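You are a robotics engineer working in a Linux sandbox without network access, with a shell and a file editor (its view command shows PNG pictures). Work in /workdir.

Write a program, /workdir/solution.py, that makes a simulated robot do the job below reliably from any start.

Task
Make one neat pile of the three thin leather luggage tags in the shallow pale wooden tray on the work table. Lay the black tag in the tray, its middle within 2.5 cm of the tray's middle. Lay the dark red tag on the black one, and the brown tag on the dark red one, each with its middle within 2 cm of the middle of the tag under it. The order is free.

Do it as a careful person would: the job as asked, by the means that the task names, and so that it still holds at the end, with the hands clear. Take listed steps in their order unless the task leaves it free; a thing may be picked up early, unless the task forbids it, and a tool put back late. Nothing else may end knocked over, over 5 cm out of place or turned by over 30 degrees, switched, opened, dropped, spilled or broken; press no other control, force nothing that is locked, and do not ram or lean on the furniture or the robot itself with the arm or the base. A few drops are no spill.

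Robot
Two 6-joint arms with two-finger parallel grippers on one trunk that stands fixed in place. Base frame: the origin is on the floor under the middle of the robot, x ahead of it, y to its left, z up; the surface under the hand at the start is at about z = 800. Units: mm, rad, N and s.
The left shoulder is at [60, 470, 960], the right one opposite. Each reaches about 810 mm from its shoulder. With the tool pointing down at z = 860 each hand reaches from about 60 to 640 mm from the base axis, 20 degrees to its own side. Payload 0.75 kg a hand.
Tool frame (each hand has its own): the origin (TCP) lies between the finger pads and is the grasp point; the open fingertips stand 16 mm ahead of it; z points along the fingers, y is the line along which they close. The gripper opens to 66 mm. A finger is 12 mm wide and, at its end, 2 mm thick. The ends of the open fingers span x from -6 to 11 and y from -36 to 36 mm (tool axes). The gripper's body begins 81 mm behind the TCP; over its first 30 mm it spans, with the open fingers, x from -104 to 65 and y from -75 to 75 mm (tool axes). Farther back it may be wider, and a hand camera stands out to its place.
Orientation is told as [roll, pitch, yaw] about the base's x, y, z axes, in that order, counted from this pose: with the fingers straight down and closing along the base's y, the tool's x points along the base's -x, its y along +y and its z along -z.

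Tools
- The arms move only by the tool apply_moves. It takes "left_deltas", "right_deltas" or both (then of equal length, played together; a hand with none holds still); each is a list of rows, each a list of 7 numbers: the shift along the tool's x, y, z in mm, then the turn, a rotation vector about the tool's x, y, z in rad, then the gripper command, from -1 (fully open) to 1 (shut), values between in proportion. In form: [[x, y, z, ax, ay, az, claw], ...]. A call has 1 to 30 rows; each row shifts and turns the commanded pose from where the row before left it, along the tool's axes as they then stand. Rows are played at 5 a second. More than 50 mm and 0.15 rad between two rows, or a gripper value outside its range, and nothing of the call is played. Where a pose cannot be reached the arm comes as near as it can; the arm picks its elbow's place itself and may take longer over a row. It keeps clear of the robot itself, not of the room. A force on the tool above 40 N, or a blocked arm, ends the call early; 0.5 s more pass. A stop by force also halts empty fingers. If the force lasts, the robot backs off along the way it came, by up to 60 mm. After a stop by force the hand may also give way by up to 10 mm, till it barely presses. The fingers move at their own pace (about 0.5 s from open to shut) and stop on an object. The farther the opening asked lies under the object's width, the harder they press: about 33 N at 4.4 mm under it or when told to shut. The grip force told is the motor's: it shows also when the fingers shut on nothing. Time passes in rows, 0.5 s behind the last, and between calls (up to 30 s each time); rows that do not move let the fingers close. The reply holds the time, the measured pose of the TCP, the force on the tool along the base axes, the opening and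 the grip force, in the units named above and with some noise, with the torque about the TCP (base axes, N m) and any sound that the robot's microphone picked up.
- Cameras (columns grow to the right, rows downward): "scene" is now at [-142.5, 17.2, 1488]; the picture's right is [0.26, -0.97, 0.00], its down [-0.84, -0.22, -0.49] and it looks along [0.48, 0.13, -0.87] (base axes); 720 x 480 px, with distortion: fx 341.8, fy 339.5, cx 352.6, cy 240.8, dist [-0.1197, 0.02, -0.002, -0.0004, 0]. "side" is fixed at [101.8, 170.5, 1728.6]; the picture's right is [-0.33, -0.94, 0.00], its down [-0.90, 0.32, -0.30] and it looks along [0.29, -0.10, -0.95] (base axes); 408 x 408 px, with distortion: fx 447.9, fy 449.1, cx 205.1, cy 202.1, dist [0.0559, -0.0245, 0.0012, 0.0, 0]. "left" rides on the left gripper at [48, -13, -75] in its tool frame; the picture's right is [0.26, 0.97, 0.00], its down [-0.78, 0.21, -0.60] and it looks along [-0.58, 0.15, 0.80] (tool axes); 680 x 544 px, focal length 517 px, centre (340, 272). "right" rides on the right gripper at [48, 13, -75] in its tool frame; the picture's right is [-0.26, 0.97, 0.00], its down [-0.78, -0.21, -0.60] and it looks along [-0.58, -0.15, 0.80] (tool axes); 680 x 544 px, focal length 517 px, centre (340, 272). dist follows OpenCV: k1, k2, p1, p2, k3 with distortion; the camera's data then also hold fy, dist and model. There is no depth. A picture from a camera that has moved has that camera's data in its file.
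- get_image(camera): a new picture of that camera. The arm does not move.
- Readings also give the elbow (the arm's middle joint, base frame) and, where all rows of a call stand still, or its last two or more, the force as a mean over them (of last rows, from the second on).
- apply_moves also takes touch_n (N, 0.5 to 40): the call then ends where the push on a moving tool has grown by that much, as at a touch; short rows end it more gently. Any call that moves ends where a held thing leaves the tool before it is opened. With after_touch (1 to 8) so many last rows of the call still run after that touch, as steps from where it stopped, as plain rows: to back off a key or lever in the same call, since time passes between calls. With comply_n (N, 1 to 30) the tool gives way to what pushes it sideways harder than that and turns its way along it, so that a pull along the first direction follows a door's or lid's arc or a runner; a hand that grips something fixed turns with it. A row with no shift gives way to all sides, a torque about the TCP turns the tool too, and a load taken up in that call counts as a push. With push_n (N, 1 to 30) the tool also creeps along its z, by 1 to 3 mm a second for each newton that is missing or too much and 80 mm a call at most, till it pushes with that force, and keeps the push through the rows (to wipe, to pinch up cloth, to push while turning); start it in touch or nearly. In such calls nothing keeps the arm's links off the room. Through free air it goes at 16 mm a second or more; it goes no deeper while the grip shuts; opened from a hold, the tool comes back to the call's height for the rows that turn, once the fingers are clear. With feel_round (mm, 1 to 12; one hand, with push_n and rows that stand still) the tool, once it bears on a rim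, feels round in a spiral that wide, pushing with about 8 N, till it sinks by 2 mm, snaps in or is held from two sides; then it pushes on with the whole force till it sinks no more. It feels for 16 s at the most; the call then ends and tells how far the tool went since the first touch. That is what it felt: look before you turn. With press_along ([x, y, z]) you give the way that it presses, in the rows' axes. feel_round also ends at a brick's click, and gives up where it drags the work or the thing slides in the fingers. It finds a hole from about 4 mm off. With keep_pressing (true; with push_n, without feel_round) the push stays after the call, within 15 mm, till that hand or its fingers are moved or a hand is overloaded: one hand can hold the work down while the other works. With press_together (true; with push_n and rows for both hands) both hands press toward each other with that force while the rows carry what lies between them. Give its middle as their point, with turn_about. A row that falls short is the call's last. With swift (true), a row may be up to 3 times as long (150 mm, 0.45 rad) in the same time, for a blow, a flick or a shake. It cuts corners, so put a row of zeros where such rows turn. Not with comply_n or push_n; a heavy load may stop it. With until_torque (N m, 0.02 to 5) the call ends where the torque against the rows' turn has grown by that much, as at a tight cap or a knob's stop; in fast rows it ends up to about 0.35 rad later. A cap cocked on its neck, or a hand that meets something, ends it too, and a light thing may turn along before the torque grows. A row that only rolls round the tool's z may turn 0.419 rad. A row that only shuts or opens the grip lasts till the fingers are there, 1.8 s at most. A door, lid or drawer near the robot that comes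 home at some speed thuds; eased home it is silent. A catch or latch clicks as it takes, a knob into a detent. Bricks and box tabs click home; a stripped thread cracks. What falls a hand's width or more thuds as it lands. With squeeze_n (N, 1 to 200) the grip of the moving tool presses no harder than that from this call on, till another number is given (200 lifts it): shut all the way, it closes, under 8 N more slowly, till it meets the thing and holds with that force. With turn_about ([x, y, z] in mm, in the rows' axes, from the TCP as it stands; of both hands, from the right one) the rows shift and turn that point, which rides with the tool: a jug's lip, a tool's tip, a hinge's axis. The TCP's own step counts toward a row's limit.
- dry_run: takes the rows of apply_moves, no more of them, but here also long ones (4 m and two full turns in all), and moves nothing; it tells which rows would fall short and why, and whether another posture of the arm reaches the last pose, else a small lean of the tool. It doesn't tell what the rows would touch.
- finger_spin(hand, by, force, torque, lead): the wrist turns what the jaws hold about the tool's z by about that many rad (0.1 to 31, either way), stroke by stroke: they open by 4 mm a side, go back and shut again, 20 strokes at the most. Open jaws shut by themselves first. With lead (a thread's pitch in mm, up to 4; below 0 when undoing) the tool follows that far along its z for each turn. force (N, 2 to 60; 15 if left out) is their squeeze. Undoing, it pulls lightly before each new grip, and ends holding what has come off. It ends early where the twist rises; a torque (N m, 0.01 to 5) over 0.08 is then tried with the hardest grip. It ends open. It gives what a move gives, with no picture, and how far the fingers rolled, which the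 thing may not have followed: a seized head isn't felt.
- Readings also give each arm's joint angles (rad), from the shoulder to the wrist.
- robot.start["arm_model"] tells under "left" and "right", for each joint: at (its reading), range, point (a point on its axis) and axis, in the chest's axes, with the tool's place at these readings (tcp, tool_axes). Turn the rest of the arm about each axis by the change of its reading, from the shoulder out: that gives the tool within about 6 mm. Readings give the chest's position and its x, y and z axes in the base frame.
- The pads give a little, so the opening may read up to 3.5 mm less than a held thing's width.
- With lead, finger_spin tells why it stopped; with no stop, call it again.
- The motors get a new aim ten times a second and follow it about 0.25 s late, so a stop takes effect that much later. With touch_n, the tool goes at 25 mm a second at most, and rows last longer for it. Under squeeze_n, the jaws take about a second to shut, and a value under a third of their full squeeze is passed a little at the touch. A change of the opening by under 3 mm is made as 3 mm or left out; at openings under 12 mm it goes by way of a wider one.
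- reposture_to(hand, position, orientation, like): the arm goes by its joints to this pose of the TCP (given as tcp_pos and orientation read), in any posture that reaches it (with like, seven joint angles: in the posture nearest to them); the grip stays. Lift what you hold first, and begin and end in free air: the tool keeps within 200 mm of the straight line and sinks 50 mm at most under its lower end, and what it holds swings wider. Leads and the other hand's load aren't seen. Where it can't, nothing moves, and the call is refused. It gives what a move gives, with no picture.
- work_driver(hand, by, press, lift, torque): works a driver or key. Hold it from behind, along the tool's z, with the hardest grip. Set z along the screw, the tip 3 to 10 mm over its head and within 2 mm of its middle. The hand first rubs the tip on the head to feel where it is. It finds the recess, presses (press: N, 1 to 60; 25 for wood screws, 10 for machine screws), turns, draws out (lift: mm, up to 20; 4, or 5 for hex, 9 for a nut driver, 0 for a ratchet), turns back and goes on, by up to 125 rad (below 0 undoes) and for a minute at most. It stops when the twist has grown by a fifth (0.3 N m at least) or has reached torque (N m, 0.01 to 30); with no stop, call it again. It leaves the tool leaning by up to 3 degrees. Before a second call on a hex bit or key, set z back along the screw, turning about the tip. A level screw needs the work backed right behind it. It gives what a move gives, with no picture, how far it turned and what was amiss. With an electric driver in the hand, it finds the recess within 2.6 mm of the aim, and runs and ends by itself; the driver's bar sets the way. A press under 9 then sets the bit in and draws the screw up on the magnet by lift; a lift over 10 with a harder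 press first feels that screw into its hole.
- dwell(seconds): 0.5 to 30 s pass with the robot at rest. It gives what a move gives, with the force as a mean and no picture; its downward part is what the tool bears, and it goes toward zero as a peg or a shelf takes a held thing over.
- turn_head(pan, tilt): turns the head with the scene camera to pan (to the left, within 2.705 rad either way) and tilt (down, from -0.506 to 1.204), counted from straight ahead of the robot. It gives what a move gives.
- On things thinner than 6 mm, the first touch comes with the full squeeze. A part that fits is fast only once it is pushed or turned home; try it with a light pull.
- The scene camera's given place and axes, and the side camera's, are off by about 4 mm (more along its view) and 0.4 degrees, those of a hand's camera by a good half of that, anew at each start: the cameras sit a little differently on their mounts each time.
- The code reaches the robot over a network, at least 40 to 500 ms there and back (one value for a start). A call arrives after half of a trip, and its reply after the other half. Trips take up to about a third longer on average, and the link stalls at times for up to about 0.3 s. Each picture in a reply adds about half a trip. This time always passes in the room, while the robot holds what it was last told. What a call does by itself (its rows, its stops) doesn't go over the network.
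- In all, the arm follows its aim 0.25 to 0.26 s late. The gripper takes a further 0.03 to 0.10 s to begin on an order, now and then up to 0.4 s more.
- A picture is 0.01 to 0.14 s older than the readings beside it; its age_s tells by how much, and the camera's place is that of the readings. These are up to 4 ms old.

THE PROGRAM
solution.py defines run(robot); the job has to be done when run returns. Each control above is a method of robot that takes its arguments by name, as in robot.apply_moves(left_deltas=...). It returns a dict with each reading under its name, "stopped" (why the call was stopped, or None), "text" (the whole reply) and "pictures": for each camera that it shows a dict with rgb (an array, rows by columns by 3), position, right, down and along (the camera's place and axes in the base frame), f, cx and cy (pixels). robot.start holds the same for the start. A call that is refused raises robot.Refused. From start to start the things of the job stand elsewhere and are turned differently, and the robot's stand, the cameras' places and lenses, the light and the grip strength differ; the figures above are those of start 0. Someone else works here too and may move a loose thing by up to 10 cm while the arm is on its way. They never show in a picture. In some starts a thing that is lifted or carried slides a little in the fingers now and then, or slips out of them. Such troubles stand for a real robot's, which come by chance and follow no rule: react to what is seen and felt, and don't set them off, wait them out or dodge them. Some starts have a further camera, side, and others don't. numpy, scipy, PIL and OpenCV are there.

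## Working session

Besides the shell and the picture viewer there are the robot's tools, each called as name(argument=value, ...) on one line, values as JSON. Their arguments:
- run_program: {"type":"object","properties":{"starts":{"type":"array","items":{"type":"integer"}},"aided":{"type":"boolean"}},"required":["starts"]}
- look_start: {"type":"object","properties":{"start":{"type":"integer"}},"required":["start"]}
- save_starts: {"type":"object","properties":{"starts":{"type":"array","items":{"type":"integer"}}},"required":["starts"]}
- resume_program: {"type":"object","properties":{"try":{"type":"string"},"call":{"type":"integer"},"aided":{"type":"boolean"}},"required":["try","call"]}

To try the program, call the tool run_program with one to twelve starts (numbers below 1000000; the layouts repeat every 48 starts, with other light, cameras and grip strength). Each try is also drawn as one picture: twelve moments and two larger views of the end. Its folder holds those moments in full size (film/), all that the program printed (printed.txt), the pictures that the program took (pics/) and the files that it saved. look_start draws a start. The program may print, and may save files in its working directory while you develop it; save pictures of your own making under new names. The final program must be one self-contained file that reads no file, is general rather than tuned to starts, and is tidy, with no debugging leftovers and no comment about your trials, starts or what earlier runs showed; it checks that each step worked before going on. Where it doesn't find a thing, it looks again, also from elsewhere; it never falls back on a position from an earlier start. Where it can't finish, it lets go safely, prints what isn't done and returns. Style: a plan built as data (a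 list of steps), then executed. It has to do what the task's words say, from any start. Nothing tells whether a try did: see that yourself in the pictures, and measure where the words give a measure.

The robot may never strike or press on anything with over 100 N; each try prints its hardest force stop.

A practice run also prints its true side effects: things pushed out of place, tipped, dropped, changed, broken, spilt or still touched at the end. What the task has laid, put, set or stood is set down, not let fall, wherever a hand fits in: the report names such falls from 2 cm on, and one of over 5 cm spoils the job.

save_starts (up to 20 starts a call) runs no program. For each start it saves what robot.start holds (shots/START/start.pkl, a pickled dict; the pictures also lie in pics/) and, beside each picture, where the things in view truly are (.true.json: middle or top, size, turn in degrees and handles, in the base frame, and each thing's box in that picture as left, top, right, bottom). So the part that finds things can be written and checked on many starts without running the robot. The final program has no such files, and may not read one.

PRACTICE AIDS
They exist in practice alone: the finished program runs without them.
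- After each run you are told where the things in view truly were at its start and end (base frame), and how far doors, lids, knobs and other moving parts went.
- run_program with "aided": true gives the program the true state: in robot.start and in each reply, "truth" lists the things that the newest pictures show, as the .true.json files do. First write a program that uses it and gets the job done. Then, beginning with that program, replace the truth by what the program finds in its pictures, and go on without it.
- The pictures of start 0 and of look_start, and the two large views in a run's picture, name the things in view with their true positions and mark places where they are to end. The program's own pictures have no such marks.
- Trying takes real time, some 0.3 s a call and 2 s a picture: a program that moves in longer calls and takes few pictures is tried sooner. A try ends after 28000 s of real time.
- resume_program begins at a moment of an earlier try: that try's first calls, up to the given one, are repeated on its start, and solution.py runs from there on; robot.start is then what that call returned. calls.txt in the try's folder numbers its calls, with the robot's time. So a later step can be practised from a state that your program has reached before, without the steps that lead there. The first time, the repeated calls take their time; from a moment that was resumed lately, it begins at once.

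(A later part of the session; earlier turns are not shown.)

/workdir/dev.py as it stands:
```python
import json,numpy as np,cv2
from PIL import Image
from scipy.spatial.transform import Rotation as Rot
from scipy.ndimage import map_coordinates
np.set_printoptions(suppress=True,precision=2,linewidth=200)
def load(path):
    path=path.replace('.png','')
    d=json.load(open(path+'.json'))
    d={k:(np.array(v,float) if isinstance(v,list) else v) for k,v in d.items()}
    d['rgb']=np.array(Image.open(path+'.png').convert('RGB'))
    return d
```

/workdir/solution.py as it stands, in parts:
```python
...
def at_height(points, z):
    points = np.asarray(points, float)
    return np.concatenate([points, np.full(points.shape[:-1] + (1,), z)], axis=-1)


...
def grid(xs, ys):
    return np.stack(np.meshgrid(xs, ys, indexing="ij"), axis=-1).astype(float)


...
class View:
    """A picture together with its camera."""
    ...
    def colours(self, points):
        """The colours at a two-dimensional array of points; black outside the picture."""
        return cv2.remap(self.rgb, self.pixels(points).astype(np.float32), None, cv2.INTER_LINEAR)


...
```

run_program(starts=[1441,1442,1445,1447,1450,1453,1459,1463,1471,1475,1484,1487])

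```text
start 1441: the program ran to its end; ended at 240 s after 220 calls; force stops 0; side effects: none; picture: runs/037_start1441/film.png
truly, at the start (base frame, mm): leather luggage tag middle [411.0, 203.0, 802.0], turned -180.0 degrees; leather tag tray middle [547.0, 67.0, 806.0], turned 97.0 degrees; leather luggage tag middle [461.0, -118.0, 802.0], turned -180.0 degrees; leather luggage tag middle [286.0, 356.0, 802.0], turned -180.0 degrees; work table right drawer middle [472.0, -125.0, 694.0], slid to 0.0 (shut 0.0, open 323.0); wool ball middle [630.0, -239.0, 839.0], turned -150.0 degrees; rechargeable battery middle [650.0, 270.0, 817.0], turned -92.0 degrees; rechargeable battery middle [650.0, 350.0, 817.0], turned -96.0 degrees; battery tester test button middle [695.0, 89.0, 830.0], slid to -0.0 (shut 0.0, open 3.0); rechargeable battery middle [650.0, 443.0, 817.0], turned -88.0 degrees; battery tray middle [680.0, 310.0, 808.0], turned -90.0 degrees; work table middle drawer middle [472.0, 450.0, 694.0], slid to 0.0 (shut 0.0, open 323.0)
truly, at the end (base frame, mm): leather luggage tag middle [548.0, 71.0, 806.0], turned 30.0 degrees; leather tag tray middle [547.0, 67.0, 806.0], turned 97.0 degrees; leather luggage tag middle [551.0, 74.0, 811.0], turned 32.0 degrees; leather luggage tag middle [551.0, 74.0, 816.0], turned 32.0 degrees; work table middle drawer middle [472.0, 450.0, 694.0], slid to 0.0 (shut 0.0, open 323.0); rechargeable battery middle [650.0, 443.0, 817.0], turned -88.0 degrees; rechargeable battery middle [650.0, 350.0, 817.0], turned -96.0 degrees; wool ball middle [630.0, -239.0, 839.0], turned -150.0 degrees; rechargeable battery middle [650.0, 270.0, 817.0], turned -92.0 degrees; thimble middle [660.0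, 515.0, 815.0], turned -90.0 degrees; spare battery dish middle [680.0, 443.0, 808.0], turned -90.0 degrees; battery tray middle [680.0, 310.0, 808.0], turned -90.0 degrees; flower brooch middle [660.0, 575.0, 809.0], turned -90.0 degrees; rechargeable battery middle [710.0, 443.0, 817.0], turned -84.0 degrees; jewellery tray middle [660.0, 580.0, 806.0], turned -90.0 degrees; work table right drawer middle [472.0, -125.0, 694.0], slid to 0.0 (shut 0.0, open 323.0)
truly, parts that move: work table right drawer slides from 0 (shut) to 323 (open) mm: 0 at the start, 0 to 0 on the way, 0 at the end; battery tester test button slides from 0 (shut) to 3 (open) mm: -0 at the start, -0 to -0 on the way, -0 at the end; work table middle drawer slides from 0 (shut) to 323 (open) mm: 0 at the start, 0 to 0 on the way, 0 at the end; battery tester bay contact spring slides from 0 (shut) to 3 (open) mm: -0 at the start, -0 to -0 on the way, -0 at the end; battery charger front bay contact spring slides from 0 (shut) to 3 (open) mm: -0 at the start, -0 to -0 on the way, -0 at the end
The three tags are piled in the tray.

start 1442: the program ran to its end; ended at 154 s after 132 calls; force stops 0; side effects: none; picture: runs/037_start1442/film.png
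truly, at the start (base frame, mm): leather luggage tag middle [364.0, 85.0, 802.0], turned 180.0 degrees; leather tag tray middle [608.0, 20.0, 806.0], turned 90.0 degrees; leather luggage tag middle [484.0, -14.0, 802.0], turned 180.0 degrees; leather luggage tag middle [510.0, 212.0, 802.0], turned 180.0 degrees; work table right drawer middle [522.0, -125.0, 694.0], slid to 0.0 (shut 0.0, open 323.0); rechargeable battery middle [700.0, 270.0, 817.0], turned -92.0 degrees; battery tester test button middle [745.0, 88.0, 830.0], slid to -0.0 (shut 0.0, open 3.0); rechargeable battery middle [700.0, 350.0, 817.0], turned -96.0 degrees
truly, at the end (base frame, mm): leather luggage tag middle [602.0, 15.0, 807.0], turned -129.0 degrees; leather tag tray middle [608.0, 20.0, 806.0], turned 90.0 degrees; leather luggage tag middle [605.0, 15.0, 811.0], turned -129.0 degrees; leather luggage tag middle [604.0, 16.0, 816.0], turned -129.0 degrees; work table middle drawer middle [522.0, 450.0, 694.0], slid to 0.0 (shut 0.0, open 323.0); rechargeable battery middle [700.0, 443.0, 817.0], turned -88.0 degrees; rechargeable battery middle [700.0, 350.0, 817.0], turned -96.0 degrees; wool ball middle [728.0, -350.0, 839.0], turned -150.0 degrees; rechargeable battery middle [700.0, 270.0, 817.0], turned -92.0 degrees; thimble middle [710.0, 515.0, 815.0], turned -90.0 degrees; spare battery dish middle [730.0, 443.0, 808.0], turned -90.0 degrees; work table right drawer middle [522.0, -125.0, 694.0], slid to 0.0 (shut 0.0, open 323.0); battery tray middle [730.0, 310.0, 808.0], turned -90.0 degrees; flower brooch middle [710.0, 575.0, 809.0], turned -90.0 degrees
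truly, parts that move: work table right drawer slides from 0 (shut) to 323 (open) mm: 0 at the start, 0 to 0 on the way, 0 at the end; battery tester test button slides from 0 (shut) to 3 (open) mm: -0 at the start, -0 to -0 on the way, -0 at the end; work table middle drawer slides from 0 (shut) to 323 (open) mm: 0 at the start, 0 to 0 on the way, 0 at the end; battery tester bay contact spring slides from 0 (shut) to 3 (open) mm: -0 at the start, -0 to -0 on the way, -0 at the end; eyelet press lever turns from 0 (shut) to 55 (open) degrees: -0 at the start, -0 to -0 on the way, -0 at the end
The three tags are piled in the tray.

start 1445: the program ran to its end; ended at 202 s after 176 calls; force stops 0; side effects: none; picture: runs/037_start1445/film.png
truly, at the start (base frame, mm): leather luggage tag middle [273.0, 154.0, 802.0], turned 180.0 degrees; leather tag tray middle [477.0, -30.0, 806.0], turned 98.0 degrees; leather luggage tag middle [354.0, -215.0, 802.0], turned 180.0 degrees; leather luggage tag middle [259.0, 257.0, 802.0], turned 180.0 degrees; rechargeable battery middle [600.0, 270.0, 817.0], turned -92.0 degrees; battery tester test button middle [645.0, 88.0, 830.0], slid to -0.0 (shut 0.0, open 3.0); battery tester middle [660.0, 120.0, 822.0], turned -84.0 degrees; rechargeable battery middle [600.0, 350.0, 817.0], turned -96.0 degrees; battery tester bay contact spring middle [685.0, 147.0, 838.0], slid to -0.0 (shut 0.0, open 3.0); battery tray middle [630.0, 310.0, 808.0], turned -90.0 degrees; rechargeable battery middle [600.0, 443.0, 817.0], turned -88.0 degrees; work table right drawer middle [422.0, -125.0, 694.0], slid to 0.0 (shut 0.0, open 323.0); work table middle drawer middle [422.0, 450.0, 694.0], slid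 to 0.0 (shut 0.0, open 323.0); spare battery dish middle [630.0, 443.0, 808.0], turned -90.0 degrees; rechargeable battery middle [660.0, 443.0, 817.0], turned -84.0 degrees; wool ball middle [522.0, -350.0, 839.0], turned -150.0 degrees
truly, at the end (base frame, mm): leather luggage tag middle [477.0, -31.0, 807.0], turned 177.0 degrees; leather tag tray middle [477.0, -30.0, 806.0], turned 98.0 degrees; leather luggage tag middle [483.0, -34.0, 811.0], turned 177.0 degrees; leather luggage tag middle [479.0, -34.0, 816.0], turned 177.0 degrees; wool ball middle [522.0, -350.0, 839.0], turned -150.0 degrees; work table middle drawer middle [422.0, 450.0, 694.0], slid to 0.0 (shut 0.0, open 323.0); rechargeable battery middle [600.0, 443.0, 817.0], turned -88.0 degrees; rechargeable battery middle [600.0, 350.0, 817.0], turned -96.0 degrees; rechargeable battery middle [600.0, 270.0, 817.0], turned -92.0 degrees; thimble middle [610.0, 515.0, 815.0], turned -90.0 degrees; spare battery dish middle [630.0, 443.0, 808.0], turned -90.0 degrees; battery tray middle [630.0, 310.0, 808.0], turned -90.0 degrees; rechargeable battery middle [660.0, 443.0, 817.0], turned -84.0 degrees; flower brooch middle [610.0, 575.0, 809.0], turned -90.0 degrees; jewellery tray middle [610.0, 580.0, 806.0], turned -90.0 degrees; baby's bangle middle [610.0, 635.0, 808.0], turned -90.0 degrees
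truly, parts that move: battery tester test button slides from 0 (shut) to 3 (open) mm: -0 at the start, -0 to -0 on the way, -0 at the end; battery tester bay contact spring slides from 0 (shut) to 3 (open) mm: -0 at the start, -0 to -0 on the way, -0 at the end; work table right drawer slides from 0 (shut) to 323 (open) mm: 0 at the start, 0 to 0 on the way, 0 at the end; work table middle drawer slides from 0 (shut) to 323 (open) mm: 0 at the start, 0 to 0 on the way, 0 at the end; wool winder crank turns from 0 (shut) to 360 (open) degrees: 0 at the start, 0 to 0 on the way, 0 at the end
The three tags are piled in the tray.

start 1447: the program ran to its end; ended at 160 s after 152 calls; force stops 0; side effects: none; picture: runs/037_start1447/film.png
truly, at the start (base frame, mm): leather luggage tag middle [247.0, 100.0, 802.0], turned 180.0 degrees; leather tag tray middle [474.0, 108.0, 806.0], turned 82.0 degrees; leather luggage tag middle [288.0, -105.0, 802.0], turned 180.0 degrees; leather luggage tag middle [227.0, 319.0, 802.0], turned -180.0 degrees; work table right drawer middle [422.0, -75.0, 694.0], slid to 0.0 (shut 0.0, open 323.0); wool ball middle [517.0, -300.0, 839.0], turned -150.0 degrees; battery tester test button middle [645.0, 138.0, 830.0], slid to -0.0 (shut 0.0, open 3.0); rechargeable battery middle [600.0, 320.0, 817.0], turned -92.0 degrees; battery tester middle [660.0, 170.0, 822.0], turned -84.0 degrees; rechargeable battery middle [600.0, 400.0, 817.0], turned -96.0 degrees; battery tray middle [630.0, 360.0, 808.0], turned -90.0 degrees; battery tester bay contact spring middle [685.0, 197.0, 838.0], slid to -0.0 (shut 0.0, open 3.0); rechargeable battery middle [600.0, 493.0, 817.0], turned -88.0 degrees
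truly, at the end (base frame, mm): leather luggage tag middle [472.0, 105.0, 807.0], turned 173.0 degrees; leather tag tray middle [473.0, 108.0, 806.0], turned 82.0 degrees; leather luggage tag middle [471.0, 104.0, 811.0], turned 174.0 degrees; leather luggage tag middle [475.0, 102.0, 816.0], turned 173.0 degrees; wool ball middle [517.0, -300.0, 839.0], turned -150.0 degrees; rechargeable battery middle [600.0, 400.0, 817.0], turned -96.0 degrees; rechargeable battery middle [600.0, 320.0, 817.0], turned -92.0 degrees; rechargeable battery middle [600.0, 493.0, 817.0], turned -88.0 degrees; work table middle drawer middle [422.0, 500.0, 694.0], slid to 0.0 (shut 0.0, open 323.0); battery tray middle [630.0, 360.0, 808.0], turned -90.0 degrees; spare battery dish middle [630.0, 493.0, 808.0], turned -90.0 degrees; thimble middle [610.0, 565.0, 815.0], turned -90.0 degrees; rechargeable battery middle [660.0, 493.0, 817.0], turned -84.0 degrees; jewellery tray middle [610.0, 630.0, 806.0], turned -90.0 degrees; wool winder crank middle [745.0, -424.0, 874.0], turned to 0.0 degrees (shut 0.0, open 360.0); battery tester middle [660.0, 170.0, 822.0], turned -84.0 degrees
truly, parts that move: work table right drawer slides from 0 (shut) to 323 (open) mm: 0 at the start, 0 to 0 on the way, 0 at the end; battery tester test button slides from 0 (shut) to 3 (open) mm: -0 at the start, -0 to -0 on the way, -0 at the end; battery tester bay contact spring slides from 0 (shut) to 3 (open) mm: -0 at the start, -0 to -0 on the way, -0 at the end; work table middle drawer slides from 0 (shut) to 323 (open) mm: 0 at the start, 0 to 0 on the way, 0 at the end; wool winder crank turns from 0 (shut) to 360 (open) degrees: 0 at the start, 0 to 0 on the way, 0 at the end; camping lantern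 switch slides from 0 (shut) to 24 (open) mm: 0 at the start, 0 to 0 on the way, 0 at the end
Setback: the hand camera does not see the black tag where it was.
The three tags are piled in the tray.

start 1450: the program ran to its end; ended at 138 s after 131 calls; force stops 0; side effects: none; picture: runs/037_start1450/film.png
truly, at the start (base frame, mm): leather luggage tag middle [292.0, -179.0, 802.0], turned 180.0 degrees; leather tag tray middle [477.0, 40.0, 806.0], turned -88.0 degrees; leather luggage tag middle [460.0, -265.0, 802.0], turned 180.0 degrees; leather luggage tag middle [263.0, 142.0, 802.0], turned 180.0 degrees; wool ball middle [580.0, -410.0, 839.0], turned -150.0 degrees; wool winder crank middle [745.0, -474.0, 874.0], turned to 0.0 degrees (shut 0.0, open 360.0); work table right drawer middle [422.0, -125.0, 694.0], slid to 0.0 (shut 0.0, open 323.0); battery tester test button middle [645.0, 88.0, 830.0], slid to -0.0 (shut 0.0, open 3.0); battery tester middle [660.0, 120.0, 822.0], turned -84.0 degrees; rechargeable battery middle [600.0, 270.0, 817.0], turned -92.0 degrees; battery tester bay contact spring middle [685.0, 147.0, 838.0], slid to -0.0 (shut 0.0, open 3.0); wool winder spindle middle [823.0, -385.0, 885.0], turned to 0.0 degrees (shut 0.0, open 360.0); battery tray middle [630.0, 310.0, 808.0], turned -90.0 degrees; rechargeable battery middle [600.0, 350.0, 817.0], turned -96.0 degrees
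truly, at the end (base frame, mm): leather luggage tag middle [471.0, 42.0, 807.0], turned 141.0 degrees; leather tag tray middle [477.0, 40.0, 806.0], turned -88.0 degrees; leather luggage tag middle [473.0, 42.0, 811.0], turned 141.0 degrees; leather luggage tag middle [475.0, 40.0, 816.0], turned 141.0 degrees; wool ball middle [580.0, -410.0, 839.0], turned -150.0 degrees; work table middle drawer middle [422.0, 450.0, 694.0], slid to 0.0 (shut 0.0, open 323.0); rechargeable battery middle [600.0, 350.0, 817.0], turned -96.0 degrees; rechargeable battery middle [600.0, 443.0, 817.0], turned -88.0 degrees; rechargeable battery middle [600.0, 270.0, 817.0], turned -92.0 degrees; thimble middle [610.0, 515.0, 815.0], turned -90.0 degrees; spare battery dish middle [630.0, 443.0, 808.0], turned -90.0 degrees; battery tray middle [630.0, 310.0, 808.0], turned -90.0 degrees; rechargeable battery middle [660.0, 443.0, 817.0], turned -84.0 degrees; flower brooch middle [610.0, 575.0, 809.0], turned -90.0 degrees; jewellery tray middle [610.0, 580.0, 806.0], turned -90.0 degrees; baby's bangle middle [610.0, 635.0, 808.0], turned -90.0 degrees
truly, parts that move: wool winder crank turns from 0 (shut) to 360 (open) degrees: 0 at the start, 0 to 0 on the way, 0 at the end; work table right drawer slides from 0 (shut) to 323 (open) mm: 0 at the start, 0 to 0 on the way, 0 at the end; battery tester test button slides from 0 (shut) to 3 (open) mm: -0 at the start, -0 to -0 on the way, -0 at the end; battery tester bay contact spring slides from 0 (shut) to 3 (open) mm: -0 at the start, -0 to -0 on the way, -0 at the end; wool winder spindle turns from 0 (shut) to 360 (open) degrees: 0 at the start, 0 to 0 on the way, 0 at the end; work table middle drawer slides from 0 (shut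) to 323 (open) mm: 0 at the start, 0 to 0 on the way, 0 at the end
The three tags are piled in the tray.

start 1453: the program ran to its end; ended at 235 s after 180 calls; force stops 0; side effects: none; picture: runs/037_start1453/film.png
truly, at the start (base frame, mm): leather luggage tag middle [427.0, 84.0, 802.0], turned 180.0 degrees; leather tag tray middle [615.0, -28.0, 806.0], turned 6.0 degrees; leather luggage tag middle [467.0, -150.0, 802.0], turned 180.0 degrees; leather luggage tag middle [569.0, 179.0, 802.0], turned 180.0 degrees; work table right drawer middle [522.0, -75.0, 694.0], slid to 0.0 (shut 0.0, open 323.0); wool ball middle [719.0, -300.0, 839.0], turned -150.0 degrees
truly, at the end (base frame, mm): leather luggage tag middle [610.0, -31.0, 807.0], turned 125.0 degrees; leather tag tray middle [615.0, -28.0, 806.0], turned 6.0 degrees; leather luggage tag middle [608.0, -29.0, 811.0], turned 125.0 degrees; leather luggage tag middle [610.0, -28.0, 816.0], turned 125.0 degrees; work table middle drawer middle [522.0, 500.0, 694.0], slid to 0.0 (shut 0.0, open 323.0); rechargeable battery middle [700.0, 400.0, 817.0], turned -96.0 degrees; rechargeable battery middle [700.0, 320.0, 817.0], turned -92.0 degrees; rechargeable battery middle [700.0, 493.0, 817.0], turned -88.0 degrees; wool ball middle [719.0, -300.0, 839.0], turned -150.0 degrees; battery tray middle [730.0, 360.0, 808.0], turned -90.0 degrees; thimble middle [710.0, 565.0, 815.0], turned -90.0 degrees; spare battery dish middle [730.0, 493.0, 808.0], turned -90.0 degrees
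truly, parts that move: work table right drawer slides from 0 (shut) to 323 (open) mm: 0 at the start, 0 to 0 on the way, 0 at the end; work table middle drawer slides from 0 (shut) to 323 (open) mm: 0 at the start, 0 to 0 on the way, 0 at the end; battery tester test button slides from 0 (shut) to 3 (open) mm: -0 at the start, -0 to -0 on the way, -0 at the end; battery tester bay contact spring slides from 0 (shut) to 3 (open) mm: -0 at the start, -0 to -0 on the way, -0 at the end; eyelet press lever turns from 0 (shut) to 55 (open) degrees: -0 at the start, -0 to -0 on the way, -0 at the end; wool winder crank turns from 0 (shut) to 360 (open) degrees: 0 at the start, 0 to 0 on the way, 0 at the end; wool winder spindle turns from 0 (shut) to 360 (open) degrees: 0 at the start, 0 to 0 on the way, 0 at the end; camping lantern switch slides from 0 (shut) to 24 (open) mm: 0 at the start, 0 to 0 on the way, 0 at the end
Setback: the hand camera does not see the dark red tag where it was.
The three tags are piled in the tray.

start 1459: the program ran to its end; ended at 170 s after 171 calls; force stops 0; side effects: none; picture: runs/037_start1459/film.png
truly, at the start (base frame, mm): leather luggage tag middle [239.0, 2.0, 802.0], turned 180.0 degrees; leather tag tray middle [474.0, -94.0, 806.0], turned -5.0 degrees; leather luggage tag middle [387.0, -250.0, 802.0], turned 180.0 degrees; leather luggage tag middle [295.0, 177.0, 802.0], turned 180.0 degrees; wool ball middle [518.0, -400.0, 839.0], turned -150.0 degrees; work table right drawer middle [422.0, -175.0, 694.0], slid to 0.0 (shut 0.0, open 323.0); rechargeable battery middle [600.0, 220.0, 817.0], turned -92.0 degrees; battery tester test button middle [645.0, 38.0, 830.0], slid to -0.0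 (shut 0.0, open 3.0); rechargeable battery middle [600.0, 300.0, 817.0], turned -96.0 degrees; battery tester middle [660.0, 70.0, 822.0], turned -84.0 degrees; battery tester bay contact spring middle [685.0, 97.0, 838.0], slid to -0.0 (shut 0.0, open 3.0); battery tray middle [630.0, 260.0, 808.0], turned -90.0 degrees; rechargeable battery middle [600.0, 393.0, 817.0], turned -88.0 degrees
truly, at the end (base frame, mm): leather luggage tag middle [470.0, -90.0, 807.0], turned 136.0 degrees; leather tag tray middle [474.0, -94.0, 806.0], turned -5.0 degrees; leather luggage tag middle [471.0, -91.0, 811.0], turned 136.0 degrees; leather luggage tag middle [466.0, -91.0, 816.0], turned 137.0 degrees; wool ball middle [518.0, -400.0, 839.0], turned -150.0 degrees; work table middle drawer middle [422.0, 400.0, 694.0], slid to 0.0 (shut 0.0, open 323.0); rechargeable battery middle [600.0, 393.0, 817.0], turned -88.0 degrees; thimble middle [610.0, 465.0, 815.0], turned -90.0 degrees; rechargeable battery middle [600.0, 300.0, 817.0], turned -96.0 degrees; spare battery dish middle [630.0, 393.0, 808.0], turned -90.0 degrees; flower brooch middle [610.0, 525.0, 809.0], turned -90.0 degrees; jewellery tray middle [610.0, 530.0, 806.0], turned -90.0 degrees; rechargeable battery middle [600.0, 220.0, 817.0], turned -92.0 degrees; rechargeable battery middle [660.0, 393.0, 817.0], turned -84.0 degrees; battery tray middle [630.0, 260.0, 808.0], turned -90.0 degrees; baby's bangle middle [610.0, 585.0, 808.0], turned -90.0 degrees
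truly, parts that move: work table right drawer slides from 0 (shut) to 323 (open) mm: 0 at the start, 0 to 0 on the way, 0 at the end; battery tester test button slides from 0 (shut) to 3 (open) mm: -0 at the start, -0 to -0 on the way, -0 at the end; battery tester bay contact spring slides from 0 (shut) to 3 (open) mm: -0 at the start, -0 to -0 on the way, -0 at the end; work table middle drawer slides from 0 (shut) to 323 (open) mm: 0 at the start, 0 to 0 on the way, 0 at the end; wool winder crank turns from 0 (shut) to 360 (open) degrees: 0 at the start, 0 to 0 on the way, 0 at the end
The three tags are piled in the tray.

start 1463: the program ran to its end; ended at 221 s after 184 calls; force stops 0; side effects: none; picture: runs/037_start1463/film.png
truly, at the start (base frame, mm): leather luggage tag middle [390.0, -56.0, 802.0], turned 180.0 degrees; leather tag tray middle [558.0, -155.0, 806.0], turned -54.0 degrees; leather luggage tag middle [365.0, -232.0, 802.0], turned 180.0 degrees; leather luggage tag middle [333.0, 210.0, 802.0], turned 180.0 degrees; wool ball middle [630.0, -401.0, 839.0], turned -150.0 degrees; work table right drawer middle [472.0, -125.0, 694.0], slid to 0.0 (shut 0.0, open 323.0)
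truly, at the end (base frame, mm): leather luggage tag middle [549.0, -155.0, 807.0], turned 66.0 degrees; leather tag tray middle [558.0, -155.0, 806.0], turned -54.0 degrees; leather luggage tag middle [548.0, -154.0, 811.0], turned 67.0 degrees; leather luggage tag middle [549.0, -154.0, 816.0], turned 66.0 degrees; wool ball middle [630.0, -401.0, 839.0], turned -150.0 degrees; work table middle drawer middle [472.0, 450.0, 694.0], slid to 0.0 (shut 0.0, open 323.0); rechargeable battery middle [650.0, 443.0, 817.0], turned -88.0 degrees; rechargeable battery middle [650.0, 350.0, 817.0], turned -96.0 degrees; rechargeable battery middle [650.0, 270.0, 817.0], turned -92.0 degrees; thimble middle [660.0, 515.0, 815.0], turned -90.0 degrees; spare battery dish middle [680.0, 443.0, 808.0], turned -90.0 degrees; battery tray middle [680.0, 310.0, 808.0], turned -90.0 degrees; flower brooch middle [660.0, 575.0, 809.0], turned -90.0 degrees; rechargeable battery middle [710.0, 443.0, 817.0], turned -84.0 degrees; jewellery tray middle [660.0, 580.0, 806.0], turned -90.0 degrees; work table right drawer middle [472.0, -125.0, 694.0], slid to 0.0 (shut 0.0, open 323.0)
truly, parts that move: work table right drawer slides from 0 (shut) to 323 (open) mm: 0 at the start, 0 to 0 on the way, 0 at the end; work table middle drawer slides from 0 (shut) to 323 (open) mm: 0 at the start, 0 to 0 on the way, 0 at the end; battery tester test button slides from 0 (shut) to 3 (open) mm: -0 at the start, -0 to -0 on the way, -0 at the end; battery tester bay contact spring slides from 0 (shut) to 3 (open) mm: -0 at the start, -0 to -0 on the way, -0 at the end; eyelet press lever turns from 0 (shut) to 55 (open) degrees: -0 at the start, -0 to -0 on the way, -0 at the end
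The three tags are piled in the tray.

start 1471: the program ran to its end; ended at 234 s after 177 calls; force stops 0; side effects: none; picture: runs/037_start1471/film.png
truly, at the start (base frame, mm): leather luggage tag middle [367.0, 99.0, 802.0], turned 180.0 degrees; leather tag tray middle [570.0, 112.0, 806.0], turned 93.0 degrees; leather luggage tag middle [478.0, -58.0, 802.0], turned 180.0 degrees; leather luggage tag middle [523.0, 328.0, 802.0], turned 180.0 degrees; rechargeable battery middle [700.0, 350.0, 817.0], turned -96.0 degrees; rechargeable battery middle [700.0, 270.0, 817.0], turned -92.0 degrees; rechargeable battery middle [700.0, 443.0, 817.0], turned -88.0 degrees; work table middle drawer middle [522.0, 450.0, 694.0], slid to 0.0 (shut 0.0, open 323.0); work table right drawer middle [522.0, -125.0, 694.0], slid to 0.0 (shut 0.0, open 323.0); battery tray middle [730.0, 310.0, 808.0], turned -90.0 degrees; spare battery dish middle [730.0, 443.0, 808.0], turned -90.0 degrees; thimble middle [710.0, 515.0, 815.0], turned -90.0 degrees; rechargeable battery middle [760.0, 443.0, 817.0], turned -84.0 degrees; flower brooch middle [710.0, 575.0, 809.0], turned -90.0 degrees; wool ball middle [680.0, -230.0, 839.0], turned -150.0 degrees; jewellery tray middle [710.0, 580.0, 806.0], turned -90.0 degrees
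truly, at the end (base frame, mm): leather luggage tag middle [568.0, 112.0, 807.0], turned -136.0 degrees; leather tag tray middle [570.0, 112.0, 806.0], turned 93.0 degrees; leather luggage tag middle [565.0, 102.0, 811.0], turned -137.0 degrees; leather luggage tag middle [568.0, 102.0, 816.0], turned -137.0 degrees; work table middle drawer middle [522.0, 450.0, 694.0], slid to 0.0 (shut 0.0, open 323.0); rechargeable battery middle [700.0, 443.0, 817.0], turned -88.0 degrees; rechargeable battery middle [700.0, 350.0, 817.0], turned -96.0 degrees; wool ball middle [680.0, -230.0, 839.0], turned -150.0 degrees; rechargeable battery middle [700.0, 270.0, 817.0], turned -92.0 degrees; thimble middle [710.0, 515.0, 815.0], turned -90.0 degrees; spare battery dish middle [730.0, 443.0, 808.0], turned -90.0 degrees; battery tray middle [730.0, 310.0, 808.0], turned -90.0 degrees; flower brooch middle [710.0, 575.0, 809.0], turned -90.0 degrees; work table right drawer middle [522.0, -125.0, 694.0], slid to 0.0 (shut 0.0, open 323.0)
truly, parts that move: work table middle drawer slides from 0 (shut) to 323 (open) mm: 0 at the start, 0 to 0 on the way, 0 at the end; work table right drawer slides from 0 (shut) to 323 (open) mm: 0 at the start, 0 to 0 on the way, 0 at the end; battery tester test button slides from 0 (shut) to 3 (open) mm: -0 at the start, -0 to -0 on the way, -0 at the end; battery tester bay contact spring slides from 0 (shut) to 3 (open) mm: -0 at the start, -0 to -0 on the way, -0 at the end
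The three tags are piled in the tray.

start 1475: the program ran to its end; ended at 232 s after 177 calls; force stops 0; side effects: none; picture: runs/037_start1475/film.png
truly, at the start (base frame, mm): leather luggage tag middle [298.0, 51.0, 802.0], turned 180.0 degrees; leather tag tray middle [497.0, -57.0, 806.0], turned 137.0 degrees; leather luggage tag middle [305.0, -238.0, 802.0], turned 180.0 degrees; leather luggage tag middle [401.0, 164.0, 802.0], turned 180.0 degrees; work table right drawer middle [422.0, -75.0, 694.0], slid to 0.0 (shut 0.0, open 323.0); battery tester test button middle [645.0, 138.0, 830.0], slid to -0.0 (shut 0.0, open 3.0); battery tester middle [660.0, 170.0, 822.0], turned -84.0 degrees; battery tester bay contact spring middle [685.0, 197.0, 838.0], slid to -0.0 (shut 0.0, open 3.0); rechargeable battery middle [600.0, 320.0, 817.0], turned -92.0 degrees; wool ball middle [580.0, -347.0, 839.0], turned -150.0 degrees; battery tray middle [630.0, 360.0, 808.0], turned -90.0 degrees; rechargeable battery middle [600.0, 400.0, 817.0], turned -96.0 degrees
truly, at the end (base frame, mm): leather luggage tag middle [492.0, -54.0, 806.0], turned 88.0 degrees; leather tag tray middle [497.0, -57.0, 806.0], turned 137.0 degrees; leather luggage tag middle [491.0, -55.0, 811.0], turned 89.0 degrees; leather luggage tag middle [491.0, -55.0, 816.0], turned 89.0 degrees; wool ball middle [580.0, -347.0, 839.0], turned -150.0 degrees; rechargeable battery middle [600.0, 400.0, 817.0], turned -96.0 degrees; rechargeable battery middle [600.0, 320.0, 817.0], turned -92.0 degrees; work table middle drawer middle [422.0, 500.0, 694.0], slid to 0.0 (shut 0.0, open 323.0); rechargeable battery middle [600.0, 493.0, 817.0], turned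 -88.0 degrees; battery tray middle [630.0, 360.0, 808.0], turned -90.0 degrees; spare battery dish middle [630.0, 493.0, 808.0], turned -90.0 degrees; thimble middle [610.0, 565.0, 815.0], turned -90.0 degrees; rechargeable battery middle [660.0, 493.0, 817.0], turned -84.0 degrees; jewellery tray middle [610.0, 630.0, 806.0], turned -90.0 degrees; wool winder crank middle [745.0, -424.0, 874.0], turned to 0.0 degrees (shut 0.0, open 360.0); battery tester middle [660.0, 170.0, 822.0], turned -84.0 degrees
truly, parts that move: work table right drawer slides from 0 (shut) to 323 (open) mm: 0 at the start, 0 to 0 on the way, 0 at the end; battery tester test button slides from 0 (shut) to 3 (open) mm: -0 at the start, -0 to -0 on the way, -0 at the end; battery tester bay contact spring slides from 0 (shut) to 3 (open) mm: -0 at the start, -0 to -0 on the way, -0 at the end; work table middle drawer slides from 0 (shut) to 323 (open) mm: 0 at the start, 0 to 0 on the way, 0 at the end; wool winder crank turns from 0 (shut) to 360 (open) degrees: 0 at the start, 0 to 0 on the way, 0 at the end
The three tags are piled in the tray.

start 1484: the program ran to its end; ended at 261 s after 184 calls; force stops 0; side effects: none; picture: runs/037_start1484/film.png
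truly, at the start (base frame, mm): leather luggage tag middle [280.0, -35.0, 802.0], turned 180.0 degrees; leather tag tray middle [467.0, 101.0, 806.0], turned 95.0 degrees; leather luggage tag middle [346.0, -193.0, 802.0], turned 180.0 degrees; leather luggage tag middle [379.0, 358.0, 802.0], turned 180.0 degrees; wool ball middle [580.0, -293.0, 839.0], turned -150.0 degrees; work table right drawer middle [422.0, -125.0, 694.0], slid to 0.0 (shut 0.0, open 323.0); rechargeable battery middle [600.0, 270.0, 817.0], turned -92.0 degrees; battery tester test button middle [645.0, 88.0, 830.0], slid to -0.0 (shut 0.0, open 3.0); battery tester middle [660.0, 120.0, 822.0], turned -84.0 degrees; rechargeable battery middle [600.0, 350.0, 817.0], turned -96.0 degrees; battery tester bay contact spring middle [685.0, 147.0, 838.0], slid to -0.0 (shut 0.0, open 3.0); battery tray middle [630.0, 310.0, 808.0], turned -90.0 degrees
truly, at the end (base frame, mm): leather luggage tag middle [462.0, 104.0, 807.0], turned 136.0 degrees; leather tag tray middle [467.0, 101.0, 806.0], turned 95.0 degrees; leather luggage tag middle [463.0, 104.0, 811.0], turned 135.0 degrees; leather luggage tag middle [466.0, 95.0, 816.0], turned 135.0 degrees; wool ball middle [580.0, -293.0, 839.0], turned -150.0 degrees; rechargeable battery middle [600.0, 350.0, 817.0], turned -96.0 degrees; rechargeable battery middle [600.0, 443.0, 817.0], turned -88.0 degrees; work table middle drawer middle [422.0, 450.0, 694.0], slid to 0.0 (shut 0.0, open 323.0); rechargeable battery middle [600.0, 270.0, 817.0], turned -92.0 degrees; thimble middle [610.0, 515.0, 815.0], turned -90.0 degrees; spare battery dish middle [630.0, 443.0, 808.0], turned -90.0 degrees; battery tray middle [630.0, 310.0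, 808.0], turned -90.0 degrees; rechargeable battery middle [660.0, 443.0, 817.0], turned -84.0 degrees; flower brooch middle [610.0, 575.0, 809.0], turned -90.0 degrees; jewellery tray middle [610.0, 580.0, 806.0], turned -90.0 degrees; baby's bangle middle [610.0, 635.0, 808.0], turned -90.0 degrees
truly, parts that move: work table right drawer slides from 0 (shut) to 323 (open) mm: 0 at the start, 0 to 0 on the way, 0 at the end; battery tester test button slides from 0 (shut) to 3 (open) mm: -0 at the start, -0 to -0 on the way, -0 at the end; battery tester bay contact spring slides from 0 (shut) to 3 (open) mm: -0 at the start, -0 to -0 on the way, -0 at the end; work table middle drawer slides from 0 (shut) to 323 (open) mm: 0 at the start, 0 to 0 on the way, 0 at the end; wool winder crank turns from 0 (shut) to 360 (open) degrees: 0 at the start, 0 to 0 on the way, 0 at the end; camping lantern switch slides from 0 (shut) to 24 (open) mm: 0 at the start, 0 to 0 on the way, 0 at the end; camping lantern battery cover turns from 0 (shut) to 88 (open) degrees: -0 at the start, -0 to -0 on the way, -0 at the end
The three tags are piled in the tray.

start 1487: the program ran to its end; ended at 136 s after 134 calls; force stops 0; side effects: none; picture: runs/037_start1487/film.png
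truly, at the start (base frame, mm): leather luggage tag middle [290.0, 102.0, 802.0], turned 180.0 degrees; leather tag tray middle [508.0, 21.0, 806.0], turned 72.0 degrees; leather luggage tag middle [377.0, 23.0, 802.0], turned 180.0 degrees; leather luggage tag middle [290.0, 292.0, 802.0], turned 180.0 degrees; rechargeable battery middle [650.0, 300.0, 817.0], turned -96.0 degrees; rechargeable battery middle [650.0, 220.0, 817.0], turned -92.0 degrees; rechargeable battery middle [650.0, 393.0, 817.0], turned -88.0 degrees; work table middle drawer middle [472.0, 400.0, 694.0], slid to 0.0 (shut 0.0, open 323.0); battery tray middle [680.0, 260.0, 808.0], turned -90.0 degrees; work table right drawer middle [472.0, -175.0, 694.0], slid to 0.0 (shut 0.0, open 323.0); spare battery dish middle [680.0, 393.0, 808.0], turned -90.0 degrees; thimble middle [660.0, 465.0, 815.0], turned -90.0 degrees; rechargeable battery middle [710.0, 393.0, 817.0], turned -84.0 degrees; battery tester test button middle [695.0, 38.0, 830.0], slid to -0.0 (shut 0.0, open 3.0); flower brooch middle [660.0, 525.0, 809.0], turned -90.0 degrees; wool ball middle [630.0, -286.0, 839.0], turned -150.0 degrees
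truly, at the end (base frame, mm): leather luggage tag middle [511.0, 15.0, 807.0], turned -147.0 degrees; leather tag tray middle [508.0, 21.0, 806.0], turned 72.0 degrees; leather luggage tag middle [512.0, 15.0, 811.0], turned -147.0 degrees; leather luggage tag middle [509.0, 14.0, 816.0], turned -147.0 degrees; work table middle drawer middle [472.0, 400.0, 694.0], slid to 0.0 (shut 0.0, open 323.0); wool ball middle [630.0, -286.0, 839.0], turned -150.0 degrees; rechargeable battery middle [650.0, 393.0, 817.0], turned -88.0 degrees; rechargeable battery middle [650.0, 300.0, 817.0], turned -96.0 degrees; thimble middle [660.0, 465.0, 815.0], turned -90.0 degrees; spare battery dish middle [680.0, 393.0, 808.0], turned -90.0 degrees; flower brooch middle [660.0, 525.0, 809.0], turned -90.0 degrees; work table right drawer middle [472.0, -175.0, 694.0], slid to 0.0 (shut 0.0, open 323.0); jewellery tray middle [660.0, 530.0, 806.0], turned -90.0 degrees; rechargeable battery middle [650.0, 220.0, 817.0], turned -92.0 degrees; rechargeable battery middle [710.0, 393.0, 817.0], turned -84.0 degrees; battery tray middle [680.0, 260.0, 808.0], turned -90.0 degrees
truly, parts that move: work table middle drawer slides from 0 (shut) to 323 (open) mm: 0 at the start, 0 to 0 on the way, 0 at the end; work table right drawer slides from 0 (shut) to 323 (open) mm: 0 at the start, 0 to 0 on the way, 0 at the end; battery tester test button slides from 0 (shut) to 3 (open) mm: -0 at the start, -0 to -0 on the way, -0 at the end; battery tester bay contact spring slides from 0 (shut) to 3 (open) mm: -0 at the start, -0 to -0 on the way, -0 at the end
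The three tags are piled in the tray.
```

```bash
cd /workdir && python t35.py 037; md5sum solution.py final_v4.py runs/037_start1441/solution.py
```

```text
037_start1441 bla 404,205>545,75 | dar 456,-114>396,-7>552,78 | bro 280,356>558,79 over [0.7, 2.2]
037_start1442 bla 366,90>606,20 | dar 485,-9>613,21 | bro 512,216>618,21 over []
037_start1445 bla 280,154>517,-36>488,-33>523,-29 | dar 360,-218>498,-34 | bro 265,258>301,135>507,-17>500,-36 over [3.5, 2.0]
037_start1447 bla 254,98>276,181>488,103 | dar 295,-108>492,103 | bro 233,318>496,102 over [0.8, 2.4]
037_start1450 bla 291,-178>474,42 | dar 458,-264>482,42 | bro 264,142>486,41 over [0.4, 2.0]
037_start1453 bla 434,86>623,-27 | dar 473,-148>388,-173>626,-29 | bro 577,181>440,64>633,-28 over [-0.0, 0.1]
037_start1459 bla 238,5>473,-89 | dar 385,-248>478,-88 | bro 295,182>297,137>478,-90 over [0.8, -0.0]
037_start1463 bla 382,-52>543,-148 | dar 358,-226>546,-150 | bro 326,210>375,92>553,-152 over [-0.0, -0.0]
037_start1471 bla 363,93>566,104 | dar 474,-64>417,-31>571,99 | bro 516,322>577,98 over [2.1, 5.1]
037_start1475 bla 290,52>487,-53 | dar 298,-238>490,-54 | bro 394,166>370,87>496,-55 over [-0.0, -0.2]
037_start1484 bla 283,-34>470,104 | dar 350,-192>346,-79>475,105 | bro 381,359>481,98 over [-0.0, 8.0]
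037_start1487 bla 294,102>522,13 | dar 382,21>527,12 | bro 295,295>529,10 over [0.1, -0.0]
ce203768da6c51b5df9969d94c76b4e1  solution.py
ce203768da6c51b5df9969d94c76b4e1  final_v4.py
ce203768da6c51b5df9969d94c76b4e1  runs/037_start1441/solution.py
```

View /workdir/pics/v.png

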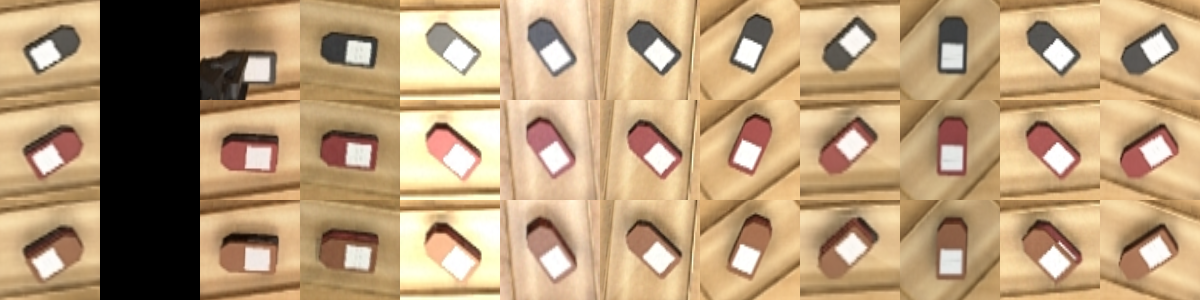

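```bash
cd /workdir && python - <<'E'
import glob
from dev import load
from solution import *
rows=[]
for s,c in (('1442',(608,20)),('1445',(477,-30))):
    ps=sorted(glob.glob(f'runs/037_start{s}/pics/*_scene.png'))[1:]
    T=[]
    for p in ps:
        im=np.ascontiguousarray(View(load(p)).colours(at_height(grid(np.arange(-110,110,1.4),np.arange(-110,110,1.4))+c,812))[...,::-1]).astype(np.uint8)
        cv2.putText(im,s+' '+p[-13:-10],(3,14),0,.45,(0,90,0),1);T.append(im)
    T+=[np.zeros_like(T[0])]*(10-len(T)); rows.append(np.hstack(T[:10]))
cv2.imwrite('pics/v2.png',np.vstack(rows))
E
```

```text
(no output)
```

View /workdir/pics/v2.png

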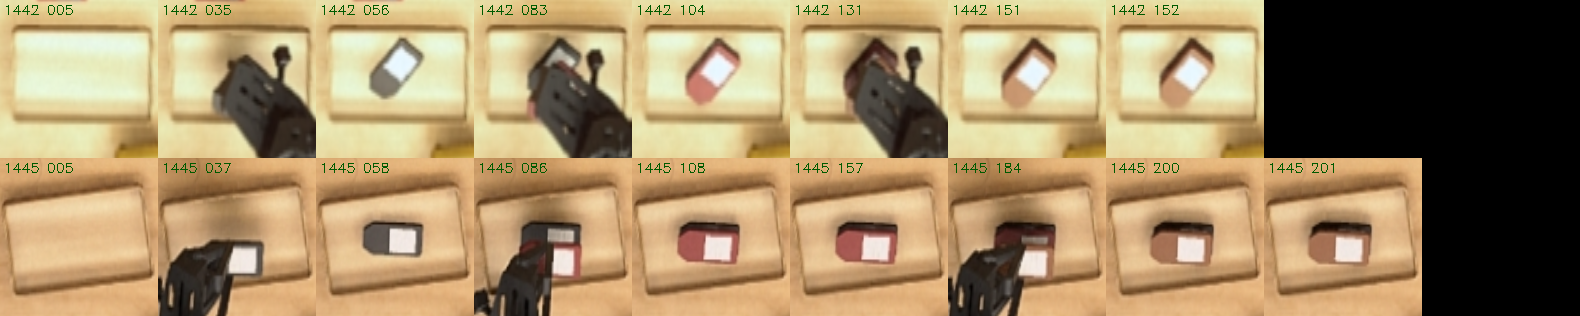

